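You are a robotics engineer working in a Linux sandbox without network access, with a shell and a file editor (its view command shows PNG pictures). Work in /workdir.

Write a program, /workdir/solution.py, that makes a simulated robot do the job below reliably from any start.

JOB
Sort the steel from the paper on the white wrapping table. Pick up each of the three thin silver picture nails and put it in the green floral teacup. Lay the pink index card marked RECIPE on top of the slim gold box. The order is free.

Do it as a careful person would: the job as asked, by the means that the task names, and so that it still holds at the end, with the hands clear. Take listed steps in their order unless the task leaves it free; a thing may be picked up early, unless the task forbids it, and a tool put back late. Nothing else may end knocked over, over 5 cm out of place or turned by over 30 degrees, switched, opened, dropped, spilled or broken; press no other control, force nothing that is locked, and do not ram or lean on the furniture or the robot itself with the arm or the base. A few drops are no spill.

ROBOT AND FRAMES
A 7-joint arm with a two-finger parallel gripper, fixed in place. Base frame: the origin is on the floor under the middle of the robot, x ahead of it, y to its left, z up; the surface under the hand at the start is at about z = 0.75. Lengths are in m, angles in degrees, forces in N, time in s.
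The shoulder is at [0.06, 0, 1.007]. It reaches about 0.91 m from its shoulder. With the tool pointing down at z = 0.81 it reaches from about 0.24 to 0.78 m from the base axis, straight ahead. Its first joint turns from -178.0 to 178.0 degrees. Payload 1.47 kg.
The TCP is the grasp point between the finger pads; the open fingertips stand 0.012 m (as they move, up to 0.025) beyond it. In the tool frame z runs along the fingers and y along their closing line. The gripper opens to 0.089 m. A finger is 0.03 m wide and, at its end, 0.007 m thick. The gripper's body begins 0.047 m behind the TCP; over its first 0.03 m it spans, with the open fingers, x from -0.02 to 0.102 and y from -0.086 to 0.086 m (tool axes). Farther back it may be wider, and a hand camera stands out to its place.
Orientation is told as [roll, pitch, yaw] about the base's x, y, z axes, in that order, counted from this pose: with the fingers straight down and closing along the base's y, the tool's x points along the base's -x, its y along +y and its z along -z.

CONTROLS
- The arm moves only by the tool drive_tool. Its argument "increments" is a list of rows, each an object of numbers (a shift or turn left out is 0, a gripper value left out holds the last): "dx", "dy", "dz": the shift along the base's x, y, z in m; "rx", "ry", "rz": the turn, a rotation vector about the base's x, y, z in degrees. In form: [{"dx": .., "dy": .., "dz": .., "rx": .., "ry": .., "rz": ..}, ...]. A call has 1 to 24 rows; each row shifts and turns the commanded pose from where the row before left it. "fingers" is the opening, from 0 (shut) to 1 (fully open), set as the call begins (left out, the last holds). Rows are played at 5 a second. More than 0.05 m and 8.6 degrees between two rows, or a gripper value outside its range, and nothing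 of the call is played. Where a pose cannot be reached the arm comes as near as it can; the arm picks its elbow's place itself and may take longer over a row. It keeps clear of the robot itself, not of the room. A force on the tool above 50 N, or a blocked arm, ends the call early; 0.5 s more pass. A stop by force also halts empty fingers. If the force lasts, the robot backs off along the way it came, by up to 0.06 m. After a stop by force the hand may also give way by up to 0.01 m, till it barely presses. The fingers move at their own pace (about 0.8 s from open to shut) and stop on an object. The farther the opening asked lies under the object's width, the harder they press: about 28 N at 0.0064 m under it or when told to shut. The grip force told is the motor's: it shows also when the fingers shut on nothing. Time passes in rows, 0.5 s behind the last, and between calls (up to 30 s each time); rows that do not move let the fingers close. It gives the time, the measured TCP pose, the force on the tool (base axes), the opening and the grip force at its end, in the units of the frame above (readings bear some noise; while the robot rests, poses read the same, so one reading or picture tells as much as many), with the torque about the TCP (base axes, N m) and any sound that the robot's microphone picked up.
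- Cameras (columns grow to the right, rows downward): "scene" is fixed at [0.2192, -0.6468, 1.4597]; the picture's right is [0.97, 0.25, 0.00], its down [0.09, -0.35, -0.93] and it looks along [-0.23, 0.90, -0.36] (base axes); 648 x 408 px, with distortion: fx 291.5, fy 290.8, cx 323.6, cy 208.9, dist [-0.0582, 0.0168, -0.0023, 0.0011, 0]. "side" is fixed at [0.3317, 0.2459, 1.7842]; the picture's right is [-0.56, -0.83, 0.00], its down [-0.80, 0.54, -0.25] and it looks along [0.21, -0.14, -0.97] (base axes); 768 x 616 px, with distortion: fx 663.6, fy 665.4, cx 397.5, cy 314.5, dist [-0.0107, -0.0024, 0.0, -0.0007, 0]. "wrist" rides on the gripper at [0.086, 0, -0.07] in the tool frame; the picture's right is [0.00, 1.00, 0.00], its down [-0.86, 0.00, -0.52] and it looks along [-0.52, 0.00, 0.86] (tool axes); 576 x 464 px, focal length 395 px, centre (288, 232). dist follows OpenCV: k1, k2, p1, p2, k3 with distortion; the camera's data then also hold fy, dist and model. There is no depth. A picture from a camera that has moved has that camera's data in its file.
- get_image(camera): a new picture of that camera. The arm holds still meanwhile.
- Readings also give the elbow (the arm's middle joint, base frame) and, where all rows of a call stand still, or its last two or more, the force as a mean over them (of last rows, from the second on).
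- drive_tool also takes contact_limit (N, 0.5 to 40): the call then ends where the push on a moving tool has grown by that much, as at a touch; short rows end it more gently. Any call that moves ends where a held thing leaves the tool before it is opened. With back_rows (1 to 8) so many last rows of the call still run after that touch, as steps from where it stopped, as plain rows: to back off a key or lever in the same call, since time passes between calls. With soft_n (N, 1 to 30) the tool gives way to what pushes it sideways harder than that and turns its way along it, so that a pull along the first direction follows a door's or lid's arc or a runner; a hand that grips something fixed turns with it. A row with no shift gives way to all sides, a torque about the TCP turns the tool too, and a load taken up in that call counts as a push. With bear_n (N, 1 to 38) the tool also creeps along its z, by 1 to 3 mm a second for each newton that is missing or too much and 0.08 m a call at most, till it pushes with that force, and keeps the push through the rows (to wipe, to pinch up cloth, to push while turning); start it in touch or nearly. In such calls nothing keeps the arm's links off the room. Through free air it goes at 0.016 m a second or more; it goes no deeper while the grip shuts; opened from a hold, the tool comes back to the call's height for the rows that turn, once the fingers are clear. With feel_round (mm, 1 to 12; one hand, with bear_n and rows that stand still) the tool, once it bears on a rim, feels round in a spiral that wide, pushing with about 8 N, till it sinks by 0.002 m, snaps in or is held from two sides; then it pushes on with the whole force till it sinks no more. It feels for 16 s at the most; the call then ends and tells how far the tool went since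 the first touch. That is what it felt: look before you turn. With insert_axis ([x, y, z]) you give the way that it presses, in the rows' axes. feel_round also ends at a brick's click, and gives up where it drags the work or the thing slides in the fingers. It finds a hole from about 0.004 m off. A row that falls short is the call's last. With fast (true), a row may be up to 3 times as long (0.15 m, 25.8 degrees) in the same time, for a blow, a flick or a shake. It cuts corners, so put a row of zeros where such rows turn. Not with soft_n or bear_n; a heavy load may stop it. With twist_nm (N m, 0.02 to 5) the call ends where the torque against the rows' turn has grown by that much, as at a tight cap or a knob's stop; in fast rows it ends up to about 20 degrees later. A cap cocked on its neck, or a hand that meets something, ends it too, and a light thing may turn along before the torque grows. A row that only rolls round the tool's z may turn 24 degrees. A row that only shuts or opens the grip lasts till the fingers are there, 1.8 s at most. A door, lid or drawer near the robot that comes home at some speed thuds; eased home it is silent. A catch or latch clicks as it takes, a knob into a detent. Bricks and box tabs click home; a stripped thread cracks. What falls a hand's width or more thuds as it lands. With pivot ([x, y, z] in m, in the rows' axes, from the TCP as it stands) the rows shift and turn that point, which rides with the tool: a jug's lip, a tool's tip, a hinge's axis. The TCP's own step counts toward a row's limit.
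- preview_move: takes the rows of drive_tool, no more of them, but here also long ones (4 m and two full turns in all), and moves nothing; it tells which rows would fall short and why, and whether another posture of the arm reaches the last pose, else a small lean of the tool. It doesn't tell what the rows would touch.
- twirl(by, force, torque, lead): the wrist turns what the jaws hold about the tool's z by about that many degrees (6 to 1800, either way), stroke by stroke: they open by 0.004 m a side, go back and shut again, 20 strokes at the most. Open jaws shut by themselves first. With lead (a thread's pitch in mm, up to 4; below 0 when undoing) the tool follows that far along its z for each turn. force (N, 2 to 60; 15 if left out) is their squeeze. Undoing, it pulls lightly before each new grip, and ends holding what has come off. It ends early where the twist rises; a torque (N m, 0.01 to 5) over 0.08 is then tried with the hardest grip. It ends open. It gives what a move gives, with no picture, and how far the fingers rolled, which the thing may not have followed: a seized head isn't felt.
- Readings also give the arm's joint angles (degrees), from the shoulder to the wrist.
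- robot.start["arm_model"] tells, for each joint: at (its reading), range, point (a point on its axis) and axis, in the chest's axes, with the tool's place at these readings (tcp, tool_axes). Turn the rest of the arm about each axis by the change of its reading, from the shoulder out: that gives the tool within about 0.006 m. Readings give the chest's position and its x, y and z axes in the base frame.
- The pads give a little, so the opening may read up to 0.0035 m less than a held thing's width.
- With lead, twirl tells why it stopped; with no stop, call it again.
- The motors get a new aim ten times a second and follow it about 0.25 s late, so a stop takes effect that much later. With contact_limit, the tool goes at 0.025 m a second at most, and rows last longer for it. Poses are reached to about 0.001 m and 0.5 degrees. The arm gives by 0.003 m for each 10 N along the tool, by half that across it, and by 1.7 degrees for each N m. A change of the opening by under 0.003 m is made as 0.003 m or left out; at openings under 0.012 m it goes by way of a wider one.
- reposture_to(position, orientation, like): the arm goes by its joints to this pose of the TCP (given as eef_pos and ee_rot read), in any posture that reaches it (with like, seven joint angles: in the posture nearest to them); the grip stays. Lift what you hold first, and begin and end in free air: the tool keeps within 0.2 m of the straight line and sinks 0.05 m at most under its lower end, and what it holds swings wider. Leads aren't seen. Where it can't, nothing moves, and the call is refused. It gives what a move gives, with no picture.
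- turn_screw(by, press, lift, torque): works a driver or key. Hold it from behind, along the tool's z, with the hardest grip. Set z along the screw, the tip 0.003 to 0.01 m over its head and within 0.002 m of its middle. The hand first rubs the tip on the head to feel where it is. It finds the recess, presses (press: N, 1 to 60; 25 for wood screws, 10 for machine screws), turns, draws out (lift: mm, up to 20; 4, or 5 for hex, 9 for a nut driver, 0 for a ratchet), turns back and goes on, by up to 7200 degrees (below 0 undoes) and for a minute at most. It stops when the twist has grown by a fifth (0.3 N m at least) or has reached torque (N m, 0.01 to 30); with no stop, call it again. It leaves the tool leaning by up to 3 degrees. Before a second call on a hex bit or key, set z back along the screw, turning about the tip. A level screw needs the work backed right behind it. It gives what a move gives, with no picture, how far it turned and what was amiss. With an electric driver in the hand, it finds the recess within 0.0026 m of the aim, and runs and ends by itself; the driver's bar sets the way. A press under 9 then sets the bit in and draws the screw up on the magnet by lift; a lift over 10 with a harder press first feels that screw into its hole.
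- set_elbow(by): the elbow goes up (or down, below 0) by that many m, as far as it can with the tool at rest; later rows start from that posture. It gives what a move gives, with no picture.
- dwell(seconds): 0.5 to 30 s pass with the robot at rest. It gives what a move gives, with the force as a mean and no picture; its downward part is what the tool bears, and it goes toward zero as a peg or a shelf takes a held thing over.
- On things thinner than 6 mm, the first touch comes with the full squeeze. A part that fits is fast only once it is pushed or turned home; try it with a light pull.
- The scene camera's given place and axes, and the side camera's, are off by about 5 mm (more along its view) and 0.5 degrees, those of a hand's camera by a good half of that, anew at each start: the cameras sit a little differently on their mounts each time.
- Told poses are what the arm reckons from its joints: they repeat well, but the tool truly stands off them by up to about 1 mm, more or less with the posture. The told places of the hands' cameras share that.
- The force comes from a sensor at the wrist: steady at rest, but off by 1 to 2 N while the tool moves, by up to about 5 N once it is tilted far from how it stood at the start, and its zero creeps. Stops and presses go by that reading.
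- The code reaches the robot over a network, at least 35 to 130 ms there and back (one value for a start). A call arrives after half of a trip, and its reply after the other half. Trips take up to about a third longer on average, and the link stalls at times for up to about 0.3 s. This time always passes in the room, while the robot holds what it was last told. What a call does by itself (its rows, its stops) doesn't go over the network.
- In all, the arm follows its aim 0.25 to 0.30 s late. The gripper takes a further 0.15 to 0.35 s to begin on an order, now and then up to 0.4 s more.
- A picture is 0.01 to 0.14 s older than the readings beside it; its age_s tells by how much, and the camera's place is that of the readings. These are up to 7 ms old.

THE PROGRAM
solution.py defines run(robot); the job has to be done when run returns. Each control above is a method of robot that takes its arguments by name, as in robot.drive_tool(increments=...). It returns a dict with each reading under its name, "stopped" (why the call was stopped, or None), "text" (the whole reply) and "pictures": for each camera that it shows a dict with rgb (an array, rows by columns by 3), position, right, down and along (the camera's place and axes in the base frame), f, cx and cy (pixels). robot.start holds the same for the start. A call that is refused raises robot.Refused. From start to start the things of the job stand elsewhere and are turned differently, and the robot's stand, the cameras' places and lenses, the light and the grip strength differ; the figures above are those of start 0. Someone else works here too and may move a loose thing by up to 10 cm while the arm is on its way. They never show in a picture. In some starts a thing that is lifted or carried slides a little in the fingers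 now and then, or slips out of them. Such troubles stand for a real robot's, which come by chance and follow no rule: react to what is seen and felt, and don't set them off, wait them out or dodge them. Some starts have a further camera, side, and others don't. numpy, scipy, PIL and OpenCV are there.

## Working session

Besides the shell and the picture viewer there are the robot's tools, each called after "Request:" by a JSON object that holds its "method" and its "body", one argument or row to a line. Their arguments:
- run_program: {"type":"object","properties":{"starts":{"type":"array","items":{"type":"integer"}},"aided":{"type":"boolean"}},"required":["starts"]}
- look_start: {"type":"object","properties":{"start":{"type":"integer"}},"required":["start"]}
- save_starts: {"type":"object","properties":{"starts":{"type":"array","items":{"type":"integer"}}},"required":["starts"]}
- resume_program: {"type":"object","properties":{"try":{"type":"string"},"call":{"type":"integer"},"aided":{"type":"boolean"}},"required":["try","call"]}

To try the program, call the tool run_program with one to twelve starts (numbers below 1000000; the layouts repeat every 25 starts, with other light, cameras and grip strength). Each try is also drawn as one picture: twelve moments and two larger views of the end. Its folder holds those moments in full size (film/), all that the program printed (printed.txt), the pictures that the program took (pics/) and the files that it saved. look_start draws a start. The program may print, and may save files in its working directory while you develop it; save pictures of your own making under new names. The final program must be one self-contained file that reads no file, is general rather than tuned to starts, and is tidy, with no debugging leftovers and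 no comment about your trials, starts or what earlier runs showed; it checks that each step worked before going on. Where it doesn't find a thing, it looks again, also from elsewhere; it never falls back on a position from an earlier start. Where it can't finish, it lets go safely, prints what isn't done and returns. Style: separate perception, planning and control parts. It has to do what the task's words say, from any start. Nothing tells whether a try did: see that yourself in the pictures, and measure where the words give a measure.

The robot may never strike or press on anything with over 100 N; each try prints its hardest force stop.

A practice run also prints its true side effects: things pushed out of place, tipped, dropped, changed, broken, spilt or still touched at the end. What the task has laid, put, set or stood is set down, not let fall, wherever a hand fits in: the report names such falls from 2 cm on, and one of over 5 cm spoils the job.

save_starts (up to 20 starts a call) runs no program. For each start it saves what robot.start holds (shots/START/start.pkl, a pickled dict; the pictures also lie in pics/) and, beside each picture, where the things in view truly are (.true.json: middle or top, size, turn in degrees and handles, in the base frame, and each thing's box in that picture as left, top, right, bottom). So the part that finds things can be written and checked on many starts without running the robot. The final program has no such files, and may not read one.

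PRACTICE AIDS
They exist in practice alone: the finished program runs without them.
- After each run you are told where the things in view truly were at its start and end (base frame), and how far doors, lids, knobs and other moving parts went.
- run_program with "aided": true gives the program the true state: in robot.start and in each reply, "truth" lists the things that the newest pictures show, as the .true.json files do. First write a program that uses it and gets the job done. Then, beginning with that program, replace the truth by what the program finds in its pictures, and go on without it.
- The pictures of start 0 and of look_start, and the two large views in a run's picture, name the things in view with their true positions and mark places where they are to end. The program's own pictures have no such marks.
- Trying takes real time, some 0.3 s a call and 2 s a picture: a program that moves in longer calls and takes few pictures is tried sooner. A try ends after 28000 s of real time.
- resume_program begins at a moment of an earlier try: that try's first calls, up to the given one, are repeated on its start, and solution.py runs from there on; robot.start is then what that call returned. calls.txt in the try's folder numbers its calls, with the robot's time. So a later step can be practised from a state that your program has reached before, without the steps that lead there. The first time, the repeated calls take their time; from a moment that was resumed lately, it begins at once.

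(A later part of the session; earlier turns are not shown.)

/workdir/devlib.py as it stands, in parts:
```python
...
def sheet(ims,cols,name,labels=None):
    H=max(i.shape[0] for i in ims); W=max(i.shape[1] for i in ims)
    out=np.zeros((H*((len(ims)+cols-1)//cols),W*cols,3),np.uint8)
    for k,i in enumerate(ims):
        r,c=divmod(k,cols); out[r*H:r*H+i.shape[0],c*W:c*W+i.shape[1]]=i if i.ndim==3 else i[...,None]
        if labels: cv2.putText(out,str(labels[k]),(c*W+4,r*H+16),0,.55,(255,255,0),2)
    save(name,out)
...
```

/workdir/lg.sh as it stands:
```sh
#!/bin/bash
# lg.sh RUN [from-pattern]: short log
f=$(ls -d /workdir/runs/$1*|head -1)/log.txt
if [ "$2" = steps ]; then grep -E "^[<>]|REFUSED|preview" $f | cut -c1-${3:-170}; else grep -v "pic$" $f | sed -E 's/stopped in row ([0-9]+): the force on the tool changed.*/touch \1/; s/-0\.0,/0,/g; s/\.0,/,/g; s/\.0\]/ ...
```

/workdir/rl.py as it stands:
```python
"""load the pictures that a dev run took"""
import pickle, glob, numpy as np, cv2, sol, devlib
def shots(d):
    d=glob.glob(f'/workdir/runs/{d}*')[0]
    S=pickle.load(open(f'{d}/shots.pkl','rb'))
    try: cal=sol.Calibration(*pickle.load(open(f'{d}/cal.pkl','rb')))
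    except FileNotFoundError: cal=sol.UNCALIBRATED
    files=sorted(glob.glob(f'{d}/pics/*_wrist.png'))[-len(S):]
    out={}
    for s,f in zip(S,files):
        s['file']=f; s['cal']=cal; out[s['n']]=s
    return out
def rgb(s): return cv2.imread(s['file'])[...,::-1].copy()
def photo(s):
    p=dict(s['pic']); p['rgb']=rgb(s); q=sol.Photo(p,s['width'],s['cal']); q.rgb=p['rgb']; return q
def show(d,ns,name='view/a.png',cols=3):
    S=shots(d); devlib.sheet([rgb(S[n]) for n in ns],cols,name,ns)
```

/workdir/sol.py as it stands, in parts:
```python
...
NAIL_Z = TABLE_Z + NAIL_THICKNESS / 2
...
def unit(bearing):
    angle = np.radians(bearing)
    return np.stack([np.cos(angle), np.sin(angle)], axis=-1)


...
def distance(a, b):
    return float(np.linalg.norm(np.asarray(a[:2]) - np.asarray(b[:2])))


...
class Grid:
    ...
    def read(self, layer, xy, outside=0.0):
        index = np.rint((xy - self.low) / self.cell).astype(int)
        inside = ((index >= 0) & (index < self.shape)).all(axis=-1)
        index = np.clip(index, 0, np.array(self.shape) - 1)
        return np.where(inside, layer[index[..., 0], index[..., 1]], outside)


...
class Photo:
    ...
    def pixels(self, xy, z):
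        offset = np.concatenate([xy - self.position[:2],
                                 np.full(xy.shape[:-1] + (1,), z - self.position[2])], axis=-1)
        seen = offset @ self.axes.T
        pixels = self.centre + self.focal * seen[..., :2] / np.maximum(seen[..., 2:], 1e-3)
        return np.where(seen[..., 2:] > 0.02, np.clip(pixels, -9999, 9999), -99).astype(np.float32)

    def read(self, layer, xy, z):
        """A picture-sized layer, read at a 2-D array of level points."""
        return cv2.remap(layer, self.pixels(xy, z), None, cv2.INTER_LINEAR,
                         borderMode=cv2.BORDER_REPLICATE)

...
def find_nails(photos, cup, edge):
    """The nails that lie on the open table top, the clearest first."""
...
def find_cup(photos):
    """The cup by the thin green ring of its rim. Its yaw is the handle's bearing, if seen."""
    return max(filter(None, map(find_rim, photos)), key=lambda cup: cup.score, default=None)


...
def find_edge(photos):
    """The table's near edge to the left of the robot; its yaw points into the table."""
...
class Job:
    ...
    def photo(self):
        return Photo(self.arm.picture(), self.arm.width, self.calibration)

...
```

View /workdir/runs/015_start132/film.png

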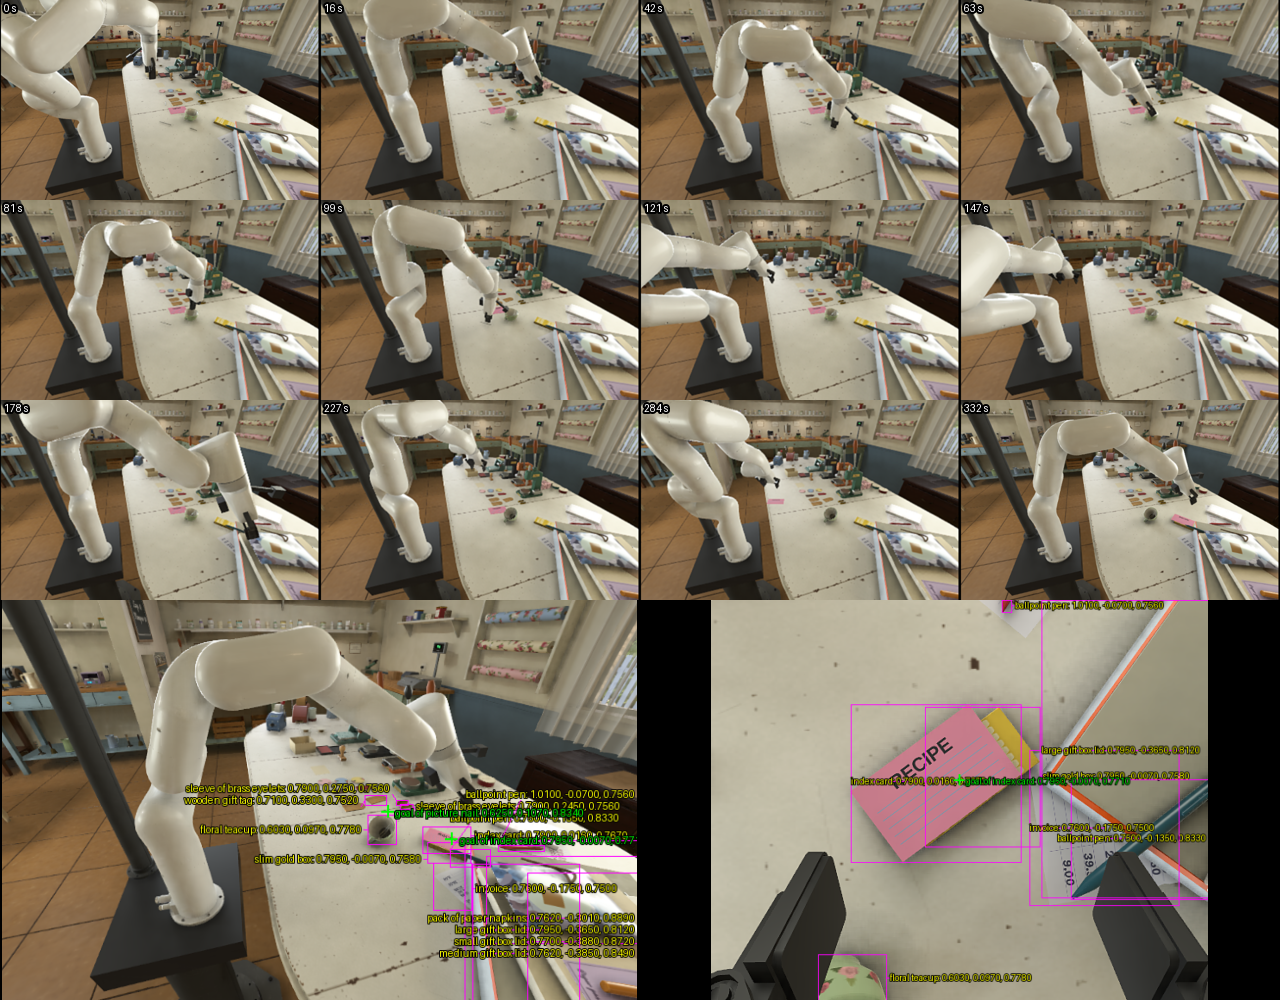

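```bash
cd /workdir && ./lg.sh 015_start132 150 | grep -v "^       T" | awk '/0.589, 0.12/{c++} c>=1' | sed -n 1,16p; cat > t_false.py <<'E'
import rl,sol,sys,glob,pickle,numpy as np,cv2,devlib,re
from sol import *
from multiprocessing import Pool
def work(d):
    S=rl.shots(d); log=open(glob.glob(f'runs/{d}*')[0]+'/log.txt').read()
    out=[]
    ns=sorted(S); first=[rl.photo(S[n]) for n in ns[:8]]
    cup=find_cup(first); edge=find_edge(first)
    for n in ns:
        s=S[n]
        if s['width']<.08 or s['pos'][2]<.87 or abs(s['rot'][0])>5: continue
        p=rl.photo(s); c=find_cup([p]); cup=c if c and c.score>.035 else cup
        tr=[t['centre'] for t in s['truth'] or [] if t['name']=='picture nail']
        for nl in find_nails([p],cup,edge):
            ok=any(distance(nl.xy,t)<.012 and t[2]<.756 for t in tr)
            px=p.pixels(nl.xy+np.outer([-.5,.5],unit(nl.yaw))[None]*nl.length,NAIL_Z)[0]
            im=cv2.copyMakeBorder(p.rgb,70,70,70,70,0); c=px.mean(0).astype(int)+70
            for q in px: cv2.circle(im,(int(q[0])+70,int(q[1])+70),4,(255,0,0),1)
            out.append((d,n,ok,nl,distance(nl.xy,cup.xy),im[c[1]-70:c[1]+70,c[0]-70:c[0]+70]))
    return out
if __name__=='__main__':
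    ds=[x.split('/')[-1] for a in sys.argv[1:] for x in sorted(glob.glob(f'runs/{a}*'))]
    R=sum(Pool(8).map(work,ds),[])
    bad=[r for r in R if not r[2]]; print(len(R)-len(bad),'true',len(bad),'false; least true score',sorted(round(r[3].score,3) for r in R if r[2])[:8])
    for r in bad: print(r[0][-3:],r[1],r[3].xy.round(3),round(r[3].yaw),round(r[3].length,3),round(r[3].score,3),'cup',round(r[4],3))
    if bad: devlib.sheet([cv2.resize(r[5],None,fx=2,fy=2) for r in bad[:24]],6,'view/a.png',[f'{r[0][-3:]} {r[1]}' for r in bad])
E
nproc; time OMP_NUM_THREADS=1 python t_false.py 015
```

```text
> look_for_nail [([0.589, 0.12], 65.4, 0.041, 0.054)]
152    t193 11  [0.534, 0.1081, 0.9153] [0, 31, -167] F [0, 0.1, -0.1] w 0.089 q [27, -7, -16, 147, -7, 9, 5]  
154    t195 2  [0.5294, 0.1072, 0.9758] [0, 31, -168] F [0.1, 0.1, -0.1] w 0.089 q [26, -16, -14, 144, -9, 20, 7]  
< look_for_nail ([0.571, 0.094], -83.1, 0.044, 0.029)
> pick_nail [([0.571, 0.094], -83.1, 0.044, 0.029)]
157    t198 14 {'fingers': 0.19} [0.5721, 0.0936, 0.8048] [0, 0, -83] F [-0.1, -0.1, 0.4] w 0.0173 q [36, 25, -27, 116, 16, 43, -98]  
158    t200 7 {'contact_limit': 3.0} [0.5718, 0.0938, 0.8017] [0, 0, -83] F [-0.2, -0.5, 1.7] w 0.0173 q [36, 25, -26, 116, 16, 42, -98] touch 3
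< pick_nail RAISED Setback('the fingers did not land on the bare table')
> recover []
159    t201 3  [0.5716, 0.0946, 0.8558] [0, 0, -83] F [-0.1, 0.2, -0.1] w 0.0173 q [37, 19, -28, 114, 12, 49, -95]  
> look_for_nail [([0.589, 0.12], 65.4, 0.041, 0.054)]
160    t204 12 {'fingers': 1.0} [0.5341, 0.1074, 0.9161] [0, 31, -167] F [0.1, -0.3, 0] w 0.089 q [29, -7, -17, 148, -9, 8, 6]  
162    t205 2  [0.5289, 0.1067, 0.9754] [0, 31, -168] F [-0.2, 0, -0.2] w 0.089 q [30, -16, -18, 144, -12, 21, 9]  
164    t207 3  [0.5368, 0.1072, 0.8861] [0, 31, -168] F [-0.2, -0.1, -0.3] w 0.089 q [33, -2, -21, 148, -4, 3, 3]  
< look_for_nail RAISED Setback('a nail is no longer where it was')
> recover []
2
142 true 13 false; least true score [np.float32(0.034), np.float32(0.036), np.float32(0.037), np.float32(0.044), np.float32(0.044), np.float32(0.044), np.float32(0.045), np.float32(0.045)]
127 37 [0.47  0.207] -33 0.042 0.065 cup 0.103
127 55 [0.472 0.205] -33 0.047 0.063 cup 0.104
130 90 [0.442 0.211] -78 0.045 0.048 cup 0.026
132 12 [ 0.694 -0.231] 68 0.04 0.111 cup 0.343
132 50 [0.565 0.094] -80 0.042 0.026 cup 0.049
132 74 [0.565 0.092] -79 0.04 0.029 cup 0.049
132 138 [0.589 0.12 ] 65 0.041 0.054 cup 0.029
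132 155 [0.571 0.094] -83 0.044 0.029 cup 0.043
136 8 [0.38  0.165] 87 0.051 0.065 cup 0.113
136 40 [0.378 0.133] 88 0.038 0.068 cup 0.098
136 58 [0.378 0.133] 88 0.039 0.068 cup 0.098
136 66 [0.319 0.104] -82 0.036 0.028 cup 0.034
136 72 [0.377 0.169] 86 0.052 0.054 cup 0.114
real	1m9.572s
user	2m12.264s
sys	0m3.063s
```

View /workdir/view/a.png

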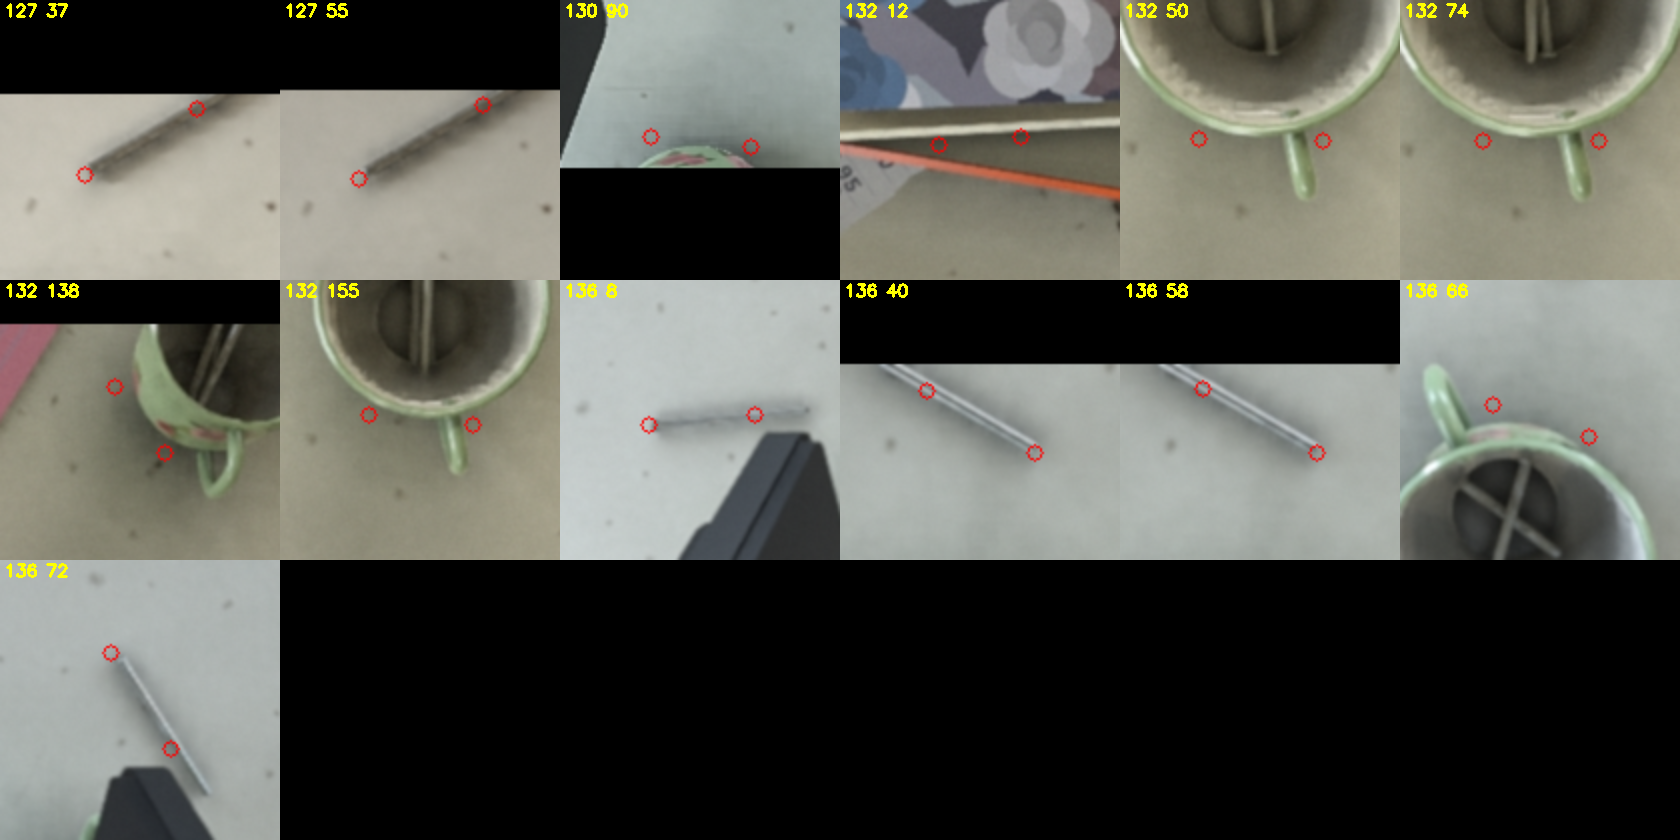

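```bash
cd /workdir && for s in 133 136; do ./lg.sh 015_start$s 175 | grep -v "^       T" | sed -n '/> lower_onto_box/,$p' | head -30; grep "^< survey" runs/015_start$s/log.txt | cut -c1-130; done; python - <<'E'
import rl
S=rl.shots('015_start130'); last=None
for n,s in S.items():
    c=[(t['centre'],t['yaw']) for t in s['truth'] if 'teacup' in t['name']]
    if c and c!=last: print(n,c); last=c
E
```

```text
> lower_onto_box []
136    t204 24  [0.5836, 0.2542, 0.8745] [71, 0, -128] F [-0.1, 0.2, 0] w 0.0025 q [49, 32, -3, 109, -80, 71, 48]  
137    t207 10  [0.7109, 0.0434, 0.8713] [63, 0, -145] F [-1.3, 2, 3.4] w 0.0032 q [28, 37, -11, 98, -74, 56, 36]  
> box_in_place []
< box_in_place (True, ([0.746, -0.008], -55, 0.125, 0.861))
139    t208 9 {'contact_limit': 2.0} [0.7108, 0.0432, 0.8696] [63, 0, -145] F [-0.5, 0.9, 3.1] w 0.0032 q [28, 38, -11, 98, -74, 56, 37] touch 3
141    t210 3  [0.7065, 0.0474, 0.8709] [62, 0, -145] F [-0.9, 1.2, 4.1] w 0.0036 q [28, 37, -11, 98, -74, 56, 37]  
> box_in_place []
< box_in_place (True, ([0.746, -0.008], -55, 0.125, 0.861))
143    t211 8 {'contact_limit': 2.0} [0.7071, 0.0455, 0.8709] [62, 0, -145] F [0, 0, 3.3] w 0.0036 q [28, 37, -11, 98, -74, 56, 36] touch 2
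145    t212 3  [0.703, 0.0391, 0.8676] [61, 0, -145] F [-0.8, 1.6, 0.3] w 0.0025 q [27, 36, -11, 100, -74, 54, 37]  
> box_in_place []
< box_in_place (True, ([0.746, -0.008], -55, 0.125, 0.861))
147    t215 8 {'contact_limit': 2.0} [0.7054, 0.0378, 0.8287] [62, 0, -144] F [-0.3, 0.3, 0.1] w 0.0025 q [28, 41, -12, 99, -77, 53, 42]  
148    t216 1 {'fingers': 0.3} [0.7054, 0.0379, 0.8287] [62, 0, -144] F [-0.1, 0.4, 0.1] w 0.0268 q [28, 41, -12, 99, -77, 53, 42]  
149    t218 1 {'fingers': 0.6} [0.7054, 0.0379, 0.8287] [62, 0, -144] F [-0.1, 0.2, 0.2] w 0.0528 q [28, 41, -12, 99, -77, 53, 42]  
150    t219 1 {'fingers': 1.0} [0.7054, 0.0379, 0.8287] [62, 0, -144] F [-0.2, 0, -0.2] w 0.0887 q [28, 41, -12, 99, -77, 53, 42]  
151    t221 5  [0.6822, 0.0707, 0.8287] [62, 0, -144] F [0, 0.1, -0.1] w 0.0887 q [31, 39, -10, 101, -75, 56, 44]  
< lower_onto_box ([0.746, -0.008], -55, 0.125, 0.861)
> check_card []
> look_for ['card']
152    t224 13  [0.6892, -0.007, 0.9161] [0, 31, 180] F [-0.4, 0.6, 0.3] w 0.0887 q [-12, 18, 11, 116, -10, 16, 7]  
< look_for (([0.449, 0.036], 275, 0.078, 0.06), ([0.734, -0.005], -53.9, 0.127, 0.878))
> recover []
< survey {'cup': ([0.45, 0.037], 275.0, 0.078, 0.059), 'box': ([0.747, -0.009], -53.3, 0.125, 0.872), 'card': ([0.266, 0.313], 34.
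< survey {'cup': ([0.449, 0.036], 275.0, 0.078, 0.06), 'box': ([0.746, -0.008], -55.0, 0.125, 0.861), 'card': ([0.265, 0.313], 33.
> lower_onto_box []
179    t251 24  [0.5702, 0.2628, 0.8798] [68, 0, -133] F [-0.7, 0.2, 0] w 0.0023 q [53, 32, -5, 106, -72, 73, 46]  
180    t253 7  [0.7103, 0.1421, 0.8721] [63, 0, -144] F [-1.4, 1.3, 2.8] w 0.003 q [36, 44, -10, 87, -66, 63, 33]  
> box_in_place []
< box_in_place (True, ([0.746, 0.092], -54.1, 0.125, 0.825))
182    t254 9 {'contact_limit': 2.0} [0.7113, 0.142, 0.8719] [63, 0, -144] F [-0.5, 0.1, 2.4] w 0.003 q [36, 44, -10, 87, -66, 63, 33] touch 3
184    t256 3  [0.705, 0.148, 0.8698] [62, 0, -144] F [-1.1, 1.2, 4.2] w 0.0034 q [37, 43, -10, 88, -66, 64, 33]  
> box_in_place []
< box_in_place (True, ([0.746, 0.092], -54.1, 0.125, 0.825))
186    t257 8 {'contact_limit': 2.0} [0.706, 0.1461, 0.867] [62, 0, -144] F [0.1, -1, 3.4] w 0.0042 q [37, 44, -10, 87, -66, 64, 34] touch 3
188    t258 3  [0.7035, 0.1387, 0.8673] [60, 0, -144] F [-1.4, 0.8, 0.1] w 0.0023 q [36, 42, -10, 90, -65, 61, 33]  
> box_in_place []
< box_in_place (True, ([0.746, 0.092], -54.1, 0.125, 0.825))
190    t261 8 {'contact_limit': 2.0} [0.705, 0.1381, 0.8295] [62, 0, -144] F [-0.4, 0, -0.2] w 0.0023 q [36, 47, -11, 88, -67, 61, 38]  
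191    t262 1 {'fingers': 0.3} [0.7049, 0.1381, 0.8295] [62, 0, -144] F [-0.4, 0, -0.1] w 0.027 q [36, 47, -11, 88, -67, 61, 38]  
192    t263 1 {'fingers': 0.6} [0.7049, 0.1381, 0.8295] [62, 0, -144] F [-0.3, 0.1, -0.1] w 0.0528 q [36, 47, -11, 88, -67, 61, 38]  
193    t265 1 {'fingers': 1.0} [0.7049, 0.1381, 0.8295] [62, 0, -144] F [-0.2, 0.1, -0.1] w 0.0889 q [36, 47, -11, 88, -67, 61, 38]  
194    t266 5  [0.6814, 0.1703, 0.8292] [62, 0, -144] F [-0.5, 0.1, -0.2] w 0.0889 q [40, 46, -10, 89, -66, 64, 39]  
< lower_onto_box ([0.746, 0.092], -54.1, 0.125, 0.825)
> check_card []
> look_for ['card']
195    t269 12  [0.6895, 0.0843, 0.9357] [0, 31, -172] F [0.3, 0.3, 0] w 0.0889 q [-4, 17, 11, 114, -8, 18, 6]  
< look_for (([0.284, 0.104], 50, 0.078, 0.057), ([0.735, 0.097], -53.1, 0.127, 0.885))
> recover []
< survey {'cup': ([0.286, 0.102], 50.0, 0.078, 0.055), 'box': ([0.747, 0.092], -54.4, 0.125, 0.794), 'card': ([0.262, 0.45], 52.4,
< survey {'cup': ([0.285, 0.101], 45.0, 0.078, 0.052), 'box': ([0.747, 0.095], -55.0, 0.125, 0.775), 'card': ([0.262, 0.451], 52.3
< survey {'cup': ([0.285, 0.103], 50.0, 0.078, 0.055), 'box': ([0.747, 0.092], -53.7, 0.125, 0.871), 'card': ([0.262, 0.45], 52.3,
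< survey {'cup': ([0.284, 0.104], 50.0, 0.078, 0.057), 'box': ([0.746, 0.092], -54.1, 0.125, 0.825), 'card': ([0.262, 0.451], 52.3
3 [([0.405, 0.195, 0.778], -153.0)]
54 [([0.407, 0.196, 0.778], -157.0)]
```

```bash
cd /workdir; ls; wc -l src/*; cat src/a_common.py src/b_photo.py src/c_nails.py
```

```text
build.sh
dev.sh
devlib.py
devtail.py
ed.py
exp_1.py
exp_2.py
exp_3.py
exp_4.py
exp_5.py
exp_6.py
exp_7.py
exp_8.py
exp_head.py
k_all.py
kin.py
lg.sh
pics
rl.py
runs
shots
show_truth.py
sol.py
solution.py
src
start0
t_all.py
t_carry.py
t_false.py
t_fing.py
t_nail.py
t_nail2.py
t_plan.py
t_rep.py
t_slab.py
v1.py
v2.py
v3.py
v4.py
v5.py
v6.py
view
  113 src/a_common.py
  148 src/b_photo.py
   95 src/c_nails.py
  122 src/d_things.py
   92 src/e_table.py
  354 src/f_plan.py
  137 src/g_control.py
  315 src/h_job.py
 1376 total
"""Put three picture nails into the teacup and lay the index card on the gold box.

The nails are pinched from above and lowered into the cup. The card is too thin to be
pinched off the table, so it is pushed part way over the table's edge, taken by its faces
with a level hand, and lowered onto the box. Everything is found with the wrist camera.

A hand pose is [x, y, z, heading, lean, roll]: the TCP, the bearing of the hand's camera
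side, the swing of the fingers toward that side, and the roll about the tool's x.
"""
import contextlib
import itertools
from collections import namedtuple

import cv2
import numpy as np
from scipy import ndimage, optimize, stats
from scipy.spatial.transform import Rotation

# ======================================================================================
# The things of the job and the robot (m, degrees)
# ======================================================================================

TABLE_Z = 0.75
CARD_SIZE = (0.127, 0.076, 0.0023)
CARD_HALF_SIZE = np.array(CARD_SIZE[:2]) / 2
BOX_SIZE = (0.125, 0.060, 0.016)
CUP_RADIUS, CUP_HEIGHT, CUP_HANDLE_REACH = 0.039, 0.056, 0.068
RIM_Z = TABLE_Z + CUP_HEIGHT
FLAT_HEIGHT, TALL_HEIGHT, CRUISING_HEIGHT = 0.016, 0.155, 0.08
NAIL_COUNT = 3
NAIL_LENGTHS = (0.034, 0.086)
NAIL_THICKNESS, LONG_NAIL = 0.004, 0.062
NAIL_Z = TABLE_Z + NAIL_THICKNESS / 2

SHOULDER, SHOULDER_Z = np.array([0.06, 0.0]), 1.007
WRIST_LENGTH, WRIST_OFFSET, WRIST_SPANS = 0.247, 0.076, (0.15, 0.638)
HALF_TURN = Rotation.from_euler("z", 180, degrees=True)
MAX_ROWS = 24
FULL_OPENING, FINGER_HALF_WIDTH = 0.089, 0.015
CAMERA_IN_TOOL = np.array([0.086, 0.0, -0.07])
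CAMERA_SLANT = 31.0
FINGERTIPS_IN_CAMERA, FINGERTIP_SPACING = np.array([0.0, 0.0186, 0.1032]), 0.0958

PUSH_OPENING, PUSH_GAP = 0.5, 0.007
DRAG_OPENING, DRAG_LENGTH = 0.25, 0.075
DOCK_INSET, DOCK_SPAN = 0.031, (0.41, 0.57)
CARD_OPENING, CARD_PITCH = 0.35, 28.0

Item = namedtuple("Item", "xy yaw length score")


def unit(bearing):
    angle = np.radians(bearing)
    return np.stack([np.cos(angle), np.sin(angle)], axis=-1)


def bearing_of(vector):
    return float(np.degrees(np.arctan2(vector[1], vector[0])))


def azimuth(point):
    return bearing_of(np.asarray(point[:2]) - SHOULDER)


def wrap(angle, period=360.0):
    return (angle + period / 2) % period - period / 2


def distance(a, b):
    return float(np.linalg.norm(np.asarray(a[:2]) - np.asarray(b[:2])))


def tool_axes(pose):
    turn = Rotation.from_euler("ZYX", [pose[3], -pose[4], pose[5]], degrees=True)
    return turn.as_matrix() * [1, -1, -1]


def pose_placing(tool_point, point, heading, lean=0.0, roll=0.0):
    """The hand pose that brings a point of the tool frame to a point of the room."""
    pose = np.array([0.0, 0.0, 0.0, heading, lean, roll])
    pose[:3] = np.asarray(point) - tool_axes(pose) @ tool_point
    return pose


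def raised(pose, by):
    return pose + [0, 0, by, 0, 0, 0]


def shifted(pose, xy):
    return pose + [xy[0], xy[1], 0, 0, 0, 0]


def fingertip_reach(width):
    """How far the fingertips stand beyond the TCP at an opening."""
    return float(np.interp(width, [0, 0.013, 0.027, 0.053, 0.07, 0.089],
                           [0.0247, 0.0253, 0.0251, 0.0226, 0.019, 0.0125]))


def box_corners(low, high):
    return np.array(list(itertools.product(*zip(low, high))))


def inset(xy, edge):
    """How far points lie inside an edge of the table."""
    return (xy - edge.xy) @ unit(edge.yaw)


def slab_distance(xy, slab, size):
    """How far points lie outside a slab's outline (below zero: inside)."""
    local = (xy - slab.xy) @ np.array([unit(slab.yaw), unit(slab.yaw + 90)]).T
    return (np.abs(local) - np.array(size[:2]) / 2).max(axis=-1)


# ======================================================================================
# Perception
# ======================================================================================

Calibration = namedtuple("Calibration", "white shift")
UNCALIBRATED = Calibration(np.zeros(3), np.zeros(3))


class Grid:
    """A raster over a level patch of the room: rows run along x, columns along y."""

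    def __init__(self, low, high, cell):
        self.low, self.cell = np.array(low, float), cell
        self.shape = tuple(np.maximum(np.ceil((np.array(high) - self.low) / cell), 2).astype(int))

    @classmethod
    def around(cls, xy, radius, cell):
        return cls(np.asarray(xy) - radius, np.asarray(xy) + radius, cell)

    def points(self):
        return self.place(np.stack(np.indices(self.shape), axis=-1))

    def place(self, index):
        return self.low + np.asarray(index) * self.cell

    def read(self, layer, xy, outside=0.0):
        index = np.rint((xy - self.low) / self.cell).astype(int)
        inside = ((index >= 0) & (index < self.shape)).all(axis=-1)
        index = np.clip(index, 0, np.array(self.shape) - 1)
        return np.where(inside, layer[index[..., 0], index[..., 1]], outside)


ROOM = Grid((0.0, -0.8), (1.05, 0.95), 0.004)


class Photo:
    """A wrist picture in log colour, which can be read at points of the room."""

    def __init__(self, picture, finger_width, calibration=UNCALIBRATED):
        self.axes = np.array([picture["right"], picture["down"], picture["along"]], float)
        self.position = np.array(picture["position"], float) + calibration.shift @ self.axes
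        self.focal, self.centre = picture["f"], np.array([picture["cx"], picture["cy"]])
        self.colour = np.float32(np.log(picture["rgb"] + 4.0) - calibration.white)
        self.clear = self._clear_of_fingers(finger_width, calibration.shift)

    def _clear_of_fingers(self, width, shift):
        slant = np.radians(CAMERA_SLANT)
        axes = np.array([[0, 1, 0], [-np.cos(slant), 0, -np.sin(slant)],
                         [-np.sin(slant), 0, np.cos(slant)]])
        inner, tip = width / 2, fingertip_reach(width)
        parts = [box_corners((-0.010, inner, tip - 0.02), (0.010, inner + 0.007, tip)),
                 box_corners((-0.016, inner, tip - 0.05), (0.016, inner + 0.012, tip - 0.018)),
                 box_corners((-0.012, inner, tip - 0.07), (0.012, inner + 0.04, tip - 0.055))]
        hidden = np.zeros(self.colour.shape[:2], np.uint8)
        for side, (a, b) in itertools.product((1, -1), ((0, 1), (1, 2))):
            seen = (np.vstack([parts[a], parts[b]]) * [1, side, 1] - CAMERA_IN_TOOL) @ axes.T - shift
            pixels = self.centre + self.focal * seen[:, :2] / seen[:, 2:]
            cv2.fillConvexPoly(hidden, cv2.convexHull(pixels.astype(np.int32)), 1)
        return 1 - cv2.dilate(hidden, disc(10))

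    def pixels(self, xy, z):
        offset = np.concatenate([xy - self.position[:2],
                                 np.full(xy.shape[:-1] + (1,), z - self.position[2])], axis=-1)
        seen = offset @ self.axes.T
        pixels = self.centre + self.focal * seen[..., :2] / np.maximum(seen[..., 2:], 1e-3)
        return np.where(seen[..., 2:] > 0.02, np.clip(pixels, -9999, 9999), -99).astype(np.float32)

    def read(self, layer, xy, z):
        """A picture-sized layer, read at a 2-D array of level points."""
        return cv2.remap(layer, self.pixels(xy, z), None, cv2.INTER_LINEAR,
                         borderMode=cv2.BORDER_REPLICATE)

    def sees(self, xy, z):
        return cv2.remap(self.clear, self.pixels(xy, z), None, cv2.INTER_NEAREST) > 0

    def pixels_across(self, length):
        return length * self.focal / (self.position[2] - TABLE_Z)

    def footprint(self, z, cell, limit=0.36):
        """A grid over what the picture shows of a level plane, near the camera."""
        rows, columns = self.clear.shape
        corners = (box_corners((0, 0), (columns, rows)) - self.centre) / self.focal
        rays = np.c_[corners, np.ones(4)] @ self.axes
        reach = rays[:, :2] * (self.position[2] - z) / np.maximum(-rays[:, 2:], 0.05)
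        hits = self.position[:2] + np.clip(reach, -limit, limit)
        return Grid(hits.min(axis=0), hits.max(axis=0), cell)

    def tints(self, blur=0.8):
        """Redness and blueness against the table's white, and the brightness against its light."""
        red, green, blue = cv2.split(cv2.GaussianBlur(self.colour, (0, 0), blur))
        light = (red + green + blue) / 3
        return red - green, blue - green, light - np.float32(np.percentile(light[::4, ::4], 90))


def disc(radius):
    return cv2.getStructuringElement(cv2.MORPH_ELLIPSE, (2 * radius + 1, 2 * radius + 1))


def opened(mask, radius):
    """A mask without its parts that are thinner than a disc."""
    return cv2.morphologyEx(np.uint8(mask), cv2.MORPH_OPEN, disc(radius)) > 0


def table_white(photos):
    """The colour cast of the table top: the commonest tint among the bright pixels."""
    samples = []
    for photo in photos:
        red, blue, light = (layer[photo.clear > 0][::7] for layer in photo.tints(2.0))
        samples.append(np.c_[red, blue][light > -0.35])
    samples = np.vstack(samples)
    tint = np.median(samples, axis=0)
    for spread in (0.15, 0.08, 0.05):
        near = np.abs(samples - tint).max(axis=1) < spread
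        if near.any():
            tint = samples[near].mean(axis=0)
    return np.array([tint[0], 0.0, tint[1]])




def camera_shift(photos):
    """How far the camera sits off its told place, from where it sees the open fingertips."""
    dark = np.median([photo.tints()[2] for photo in photos], axis=0) < -0.6
    photo = photos[0]
    dark &= cv2.erode(photo.clear, disc(14)) == 0
    tips = []
    for side in (-1, 1):
        rows, columns = np.nonzero(dark & (side * (np.arange(dark.shape[1]) - photo.centre[0]) > 0))
        if len(rows) < 1000:
            return np.zeros(3)
        tips.append([columns[rows < rows.min() + 6].mean(), rows.min()])
    rays = (np.array(tips) - photo.centre) / photo.focal
    seen = np.r_[rays.mean(axis=0), 1] * FINGERTIP_SPACING / (rays[1, 0] - rays[0, 0])
    shift = FINGERTIPS_IN_CAMERA - seen
    return shift if np.linalg.norm(shift) < 0.013 and abs(tips[0][1] - tips[1][1]) < 6 else np.zeros(3)


def calibrate(pictures):
    """Colour cast and camera place, from pictures of the table taken with the hand open."""
    photos = [Photo(picture, FULL_OPENING) for picture in pictures]
    return Calibration(table_white(photos), camera_shift(photos))


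def mosaic(photos, layers, z):
    """Where on the room's grid any of the pictures has its layer set."""
    points = ROOM.points()
    return np.any([(photo.read(layer, points, z) > 0.5) & photo.sees(points, z)
                   for photo, layer in zip(photos, layers)], axis=0)


def strip(xy, yaw, along, across):
    """Level points in rows along a direction and columns across it."""
    return xy + along[:, None, None] * unit(yaw) + across[None, :, None] * unit(yaw + 90)


def steel_layer(photo):
    """High on grey steel and its shadow; the top's brown seams and chips cancel out."""
    red, blue, light = photo.tints(1.2)
    return blue - red - 0.25 * light


def ridge_seeds(photo, steel):
    """Places and directions where a short straight ridge of steel stands out."""
    grid = photo.footprint(NAIL_Z, 0.0015)
    points = grid.points()
    flat = cv2.GaussianBlur(photo.read(steel, points, NAIL_Z), (0, 0), 0.8)
    offsets = (np.stack(np.indices((25, 25)), axis=-1) - 12) * grid.cell
    yaws = np.arange(0, 180, 9.0)
    responses = []
    for yaw in yaws:
        kernel = np.exp(-(offsets @ unit(yaw + 90) / grid.cell) ** 2)
        kernel *= np.abs(offsets @ unit(yaw)) < 0.016
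        line = cv2.filter2D(flat, -1, np.float32(kernel / kernel.sum()))
        step = np.rint(unit(yaw + 90) * 0.008 / grid.cell).astype(int)
        responses.append(line - np.maximum(np.roll(line, step, (0, 1)), np.roll(line, -step, (0, 1))))
    best = np.max(responses, axis=0) * photo.sees(points, NAIL_Z)
    peaks = np.argwhere((best == ndimage.maximum_filter(best, 9)) & (best > 0.022))
    return [(grid.place(peak), yaws[np.argmax([r[tuple(peak)] for r in responses])]) for peak in peaks]


def trace_nail(photo, steel, xy, yaw):
    """Follow a ridge to both ends. It is a nail if it is as long as one and lies on the top."""
    along, across = np.arange(-100, 101) * 0.001, np.arange(-11, 12) * 0.001
    core, flanks = np.abs(across) < 0.0035, (across < -0.0075, across > 0.0075)
    for _ in range(3):
        patch = photo.read(steel, strip(xy, yaw, along, across), NAIL_Z)
        ground = np.maximum(*(patch[:, flank].mean(axis=1) for flank in flanks))
        ridge = ndimage.gaussian_filter1d(patch[:, core].mean(axis=1) - ground, 1.5)
        strength = np.median(ridge[np.abs(along) < 0.015])
        gain = np.clip(ridge / max(strength, 0.01), 0, 1) - 0.45
        first, last = 100 - np.argmax(np.cumsum(gain[100::-1])), 100 + np.argmax(np.cumsum(gain[100:]))
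        if last - first < 20:
            return None
        span = slice(first, last + 1)
        weight = np.maximum(patch[span] - ground[span, None] - strength / 3, 0) * (np.abs(across) < 0.007)
        mass = weight.sum(axis=1) + 1e-6
        slope, shift = np.polyfit(along[span], weight @ across / mass, 1, w=np.sqrt(mass))
        middle = along[span].mean()
        xy = xy + middle * unit(yaw) + (shift + slope * middle) * unit(yaw + 90)
        yaw += np.degrees(np.arctan(slope))
    nail = Item(xy, wrap(yaw, 180), along[last] - along[first], strength)
    even = np.percentile(ridge[span], 20) > 0.5 * strength
    return nail if even and NAIL_LENGTHS[0] < nail.length < NAIL_LENGTHS[1] else None


def looks_like_nail(photo, nail):
    """Wholly in view, grey rather than brown, and with plain table top on either side."""
    across = np.arange(-11, 12) * 0.001
    points = strip(nail.xy, nail.yaw, np.linspace(-0.5, 0.5, 41) * (nail.length + 0.008), across)
    colour = photo.read(photo.colour, points, NAIL_Z)
    shank = np.median(colour[:, 8:15], axis=(0, 1))
    sides = np.median([colour[:, :4], colour[:, -4:]], axis=(1, 2))
    change = shank - sides.mean(axis=0)
    return bool(photo.sees(points[:, 8:15], NAIL_Z).all()
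                and np.abs(sides - sides[:, [1]]).max() < 0.07
                and abs(sides[0, 1] - sides[1, 1]) < 0.35
                and np.abs(shank - shank[1]).max() < 0.09
                and change[0] - change[2] < 0.02 + 0.13 * abs(change[1]))


def find_nails(photos, cup, edge):
    """The nails that lie on the open table top, the clearest first."""
    sightings = []
    for photo in photos:
        steel, bare = steel_layer(photo), bare_layer(photo)
        for xy, yaw in ridge_seeds(photo, steel):
            if photo.read(bare, xy[None, None], NAIL_Z).item() < 0.5 or inset(xy, edge) < 0.012:
                continue
            nail = trace_nail(photo, steel, xy, yaw)
            if (nail and nail.score > 0.026 and looks_like_nail(photo, nail)
                    and not behind_cup(photo, cup, nail.xy, 0.003)):
                sightings.append(nail)
    nails = []
    for nail in sorted(sightings, key=lambda n: -n.score * min(n.length, 0.042)):
        if not any(same_nail(nail, other) for other in nails):
            nails.append(nail)
    return nails


def same_nail(a, b):
    offset = a.xy - b.xy
    return (abs(offset @ unit(b.yaw + 90)) < 0.006 and abs(offset @ unit(b.yaw)) < 0.03
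            and abs(wrap(a.yaw - b.yaw, 180)) < 20)
```

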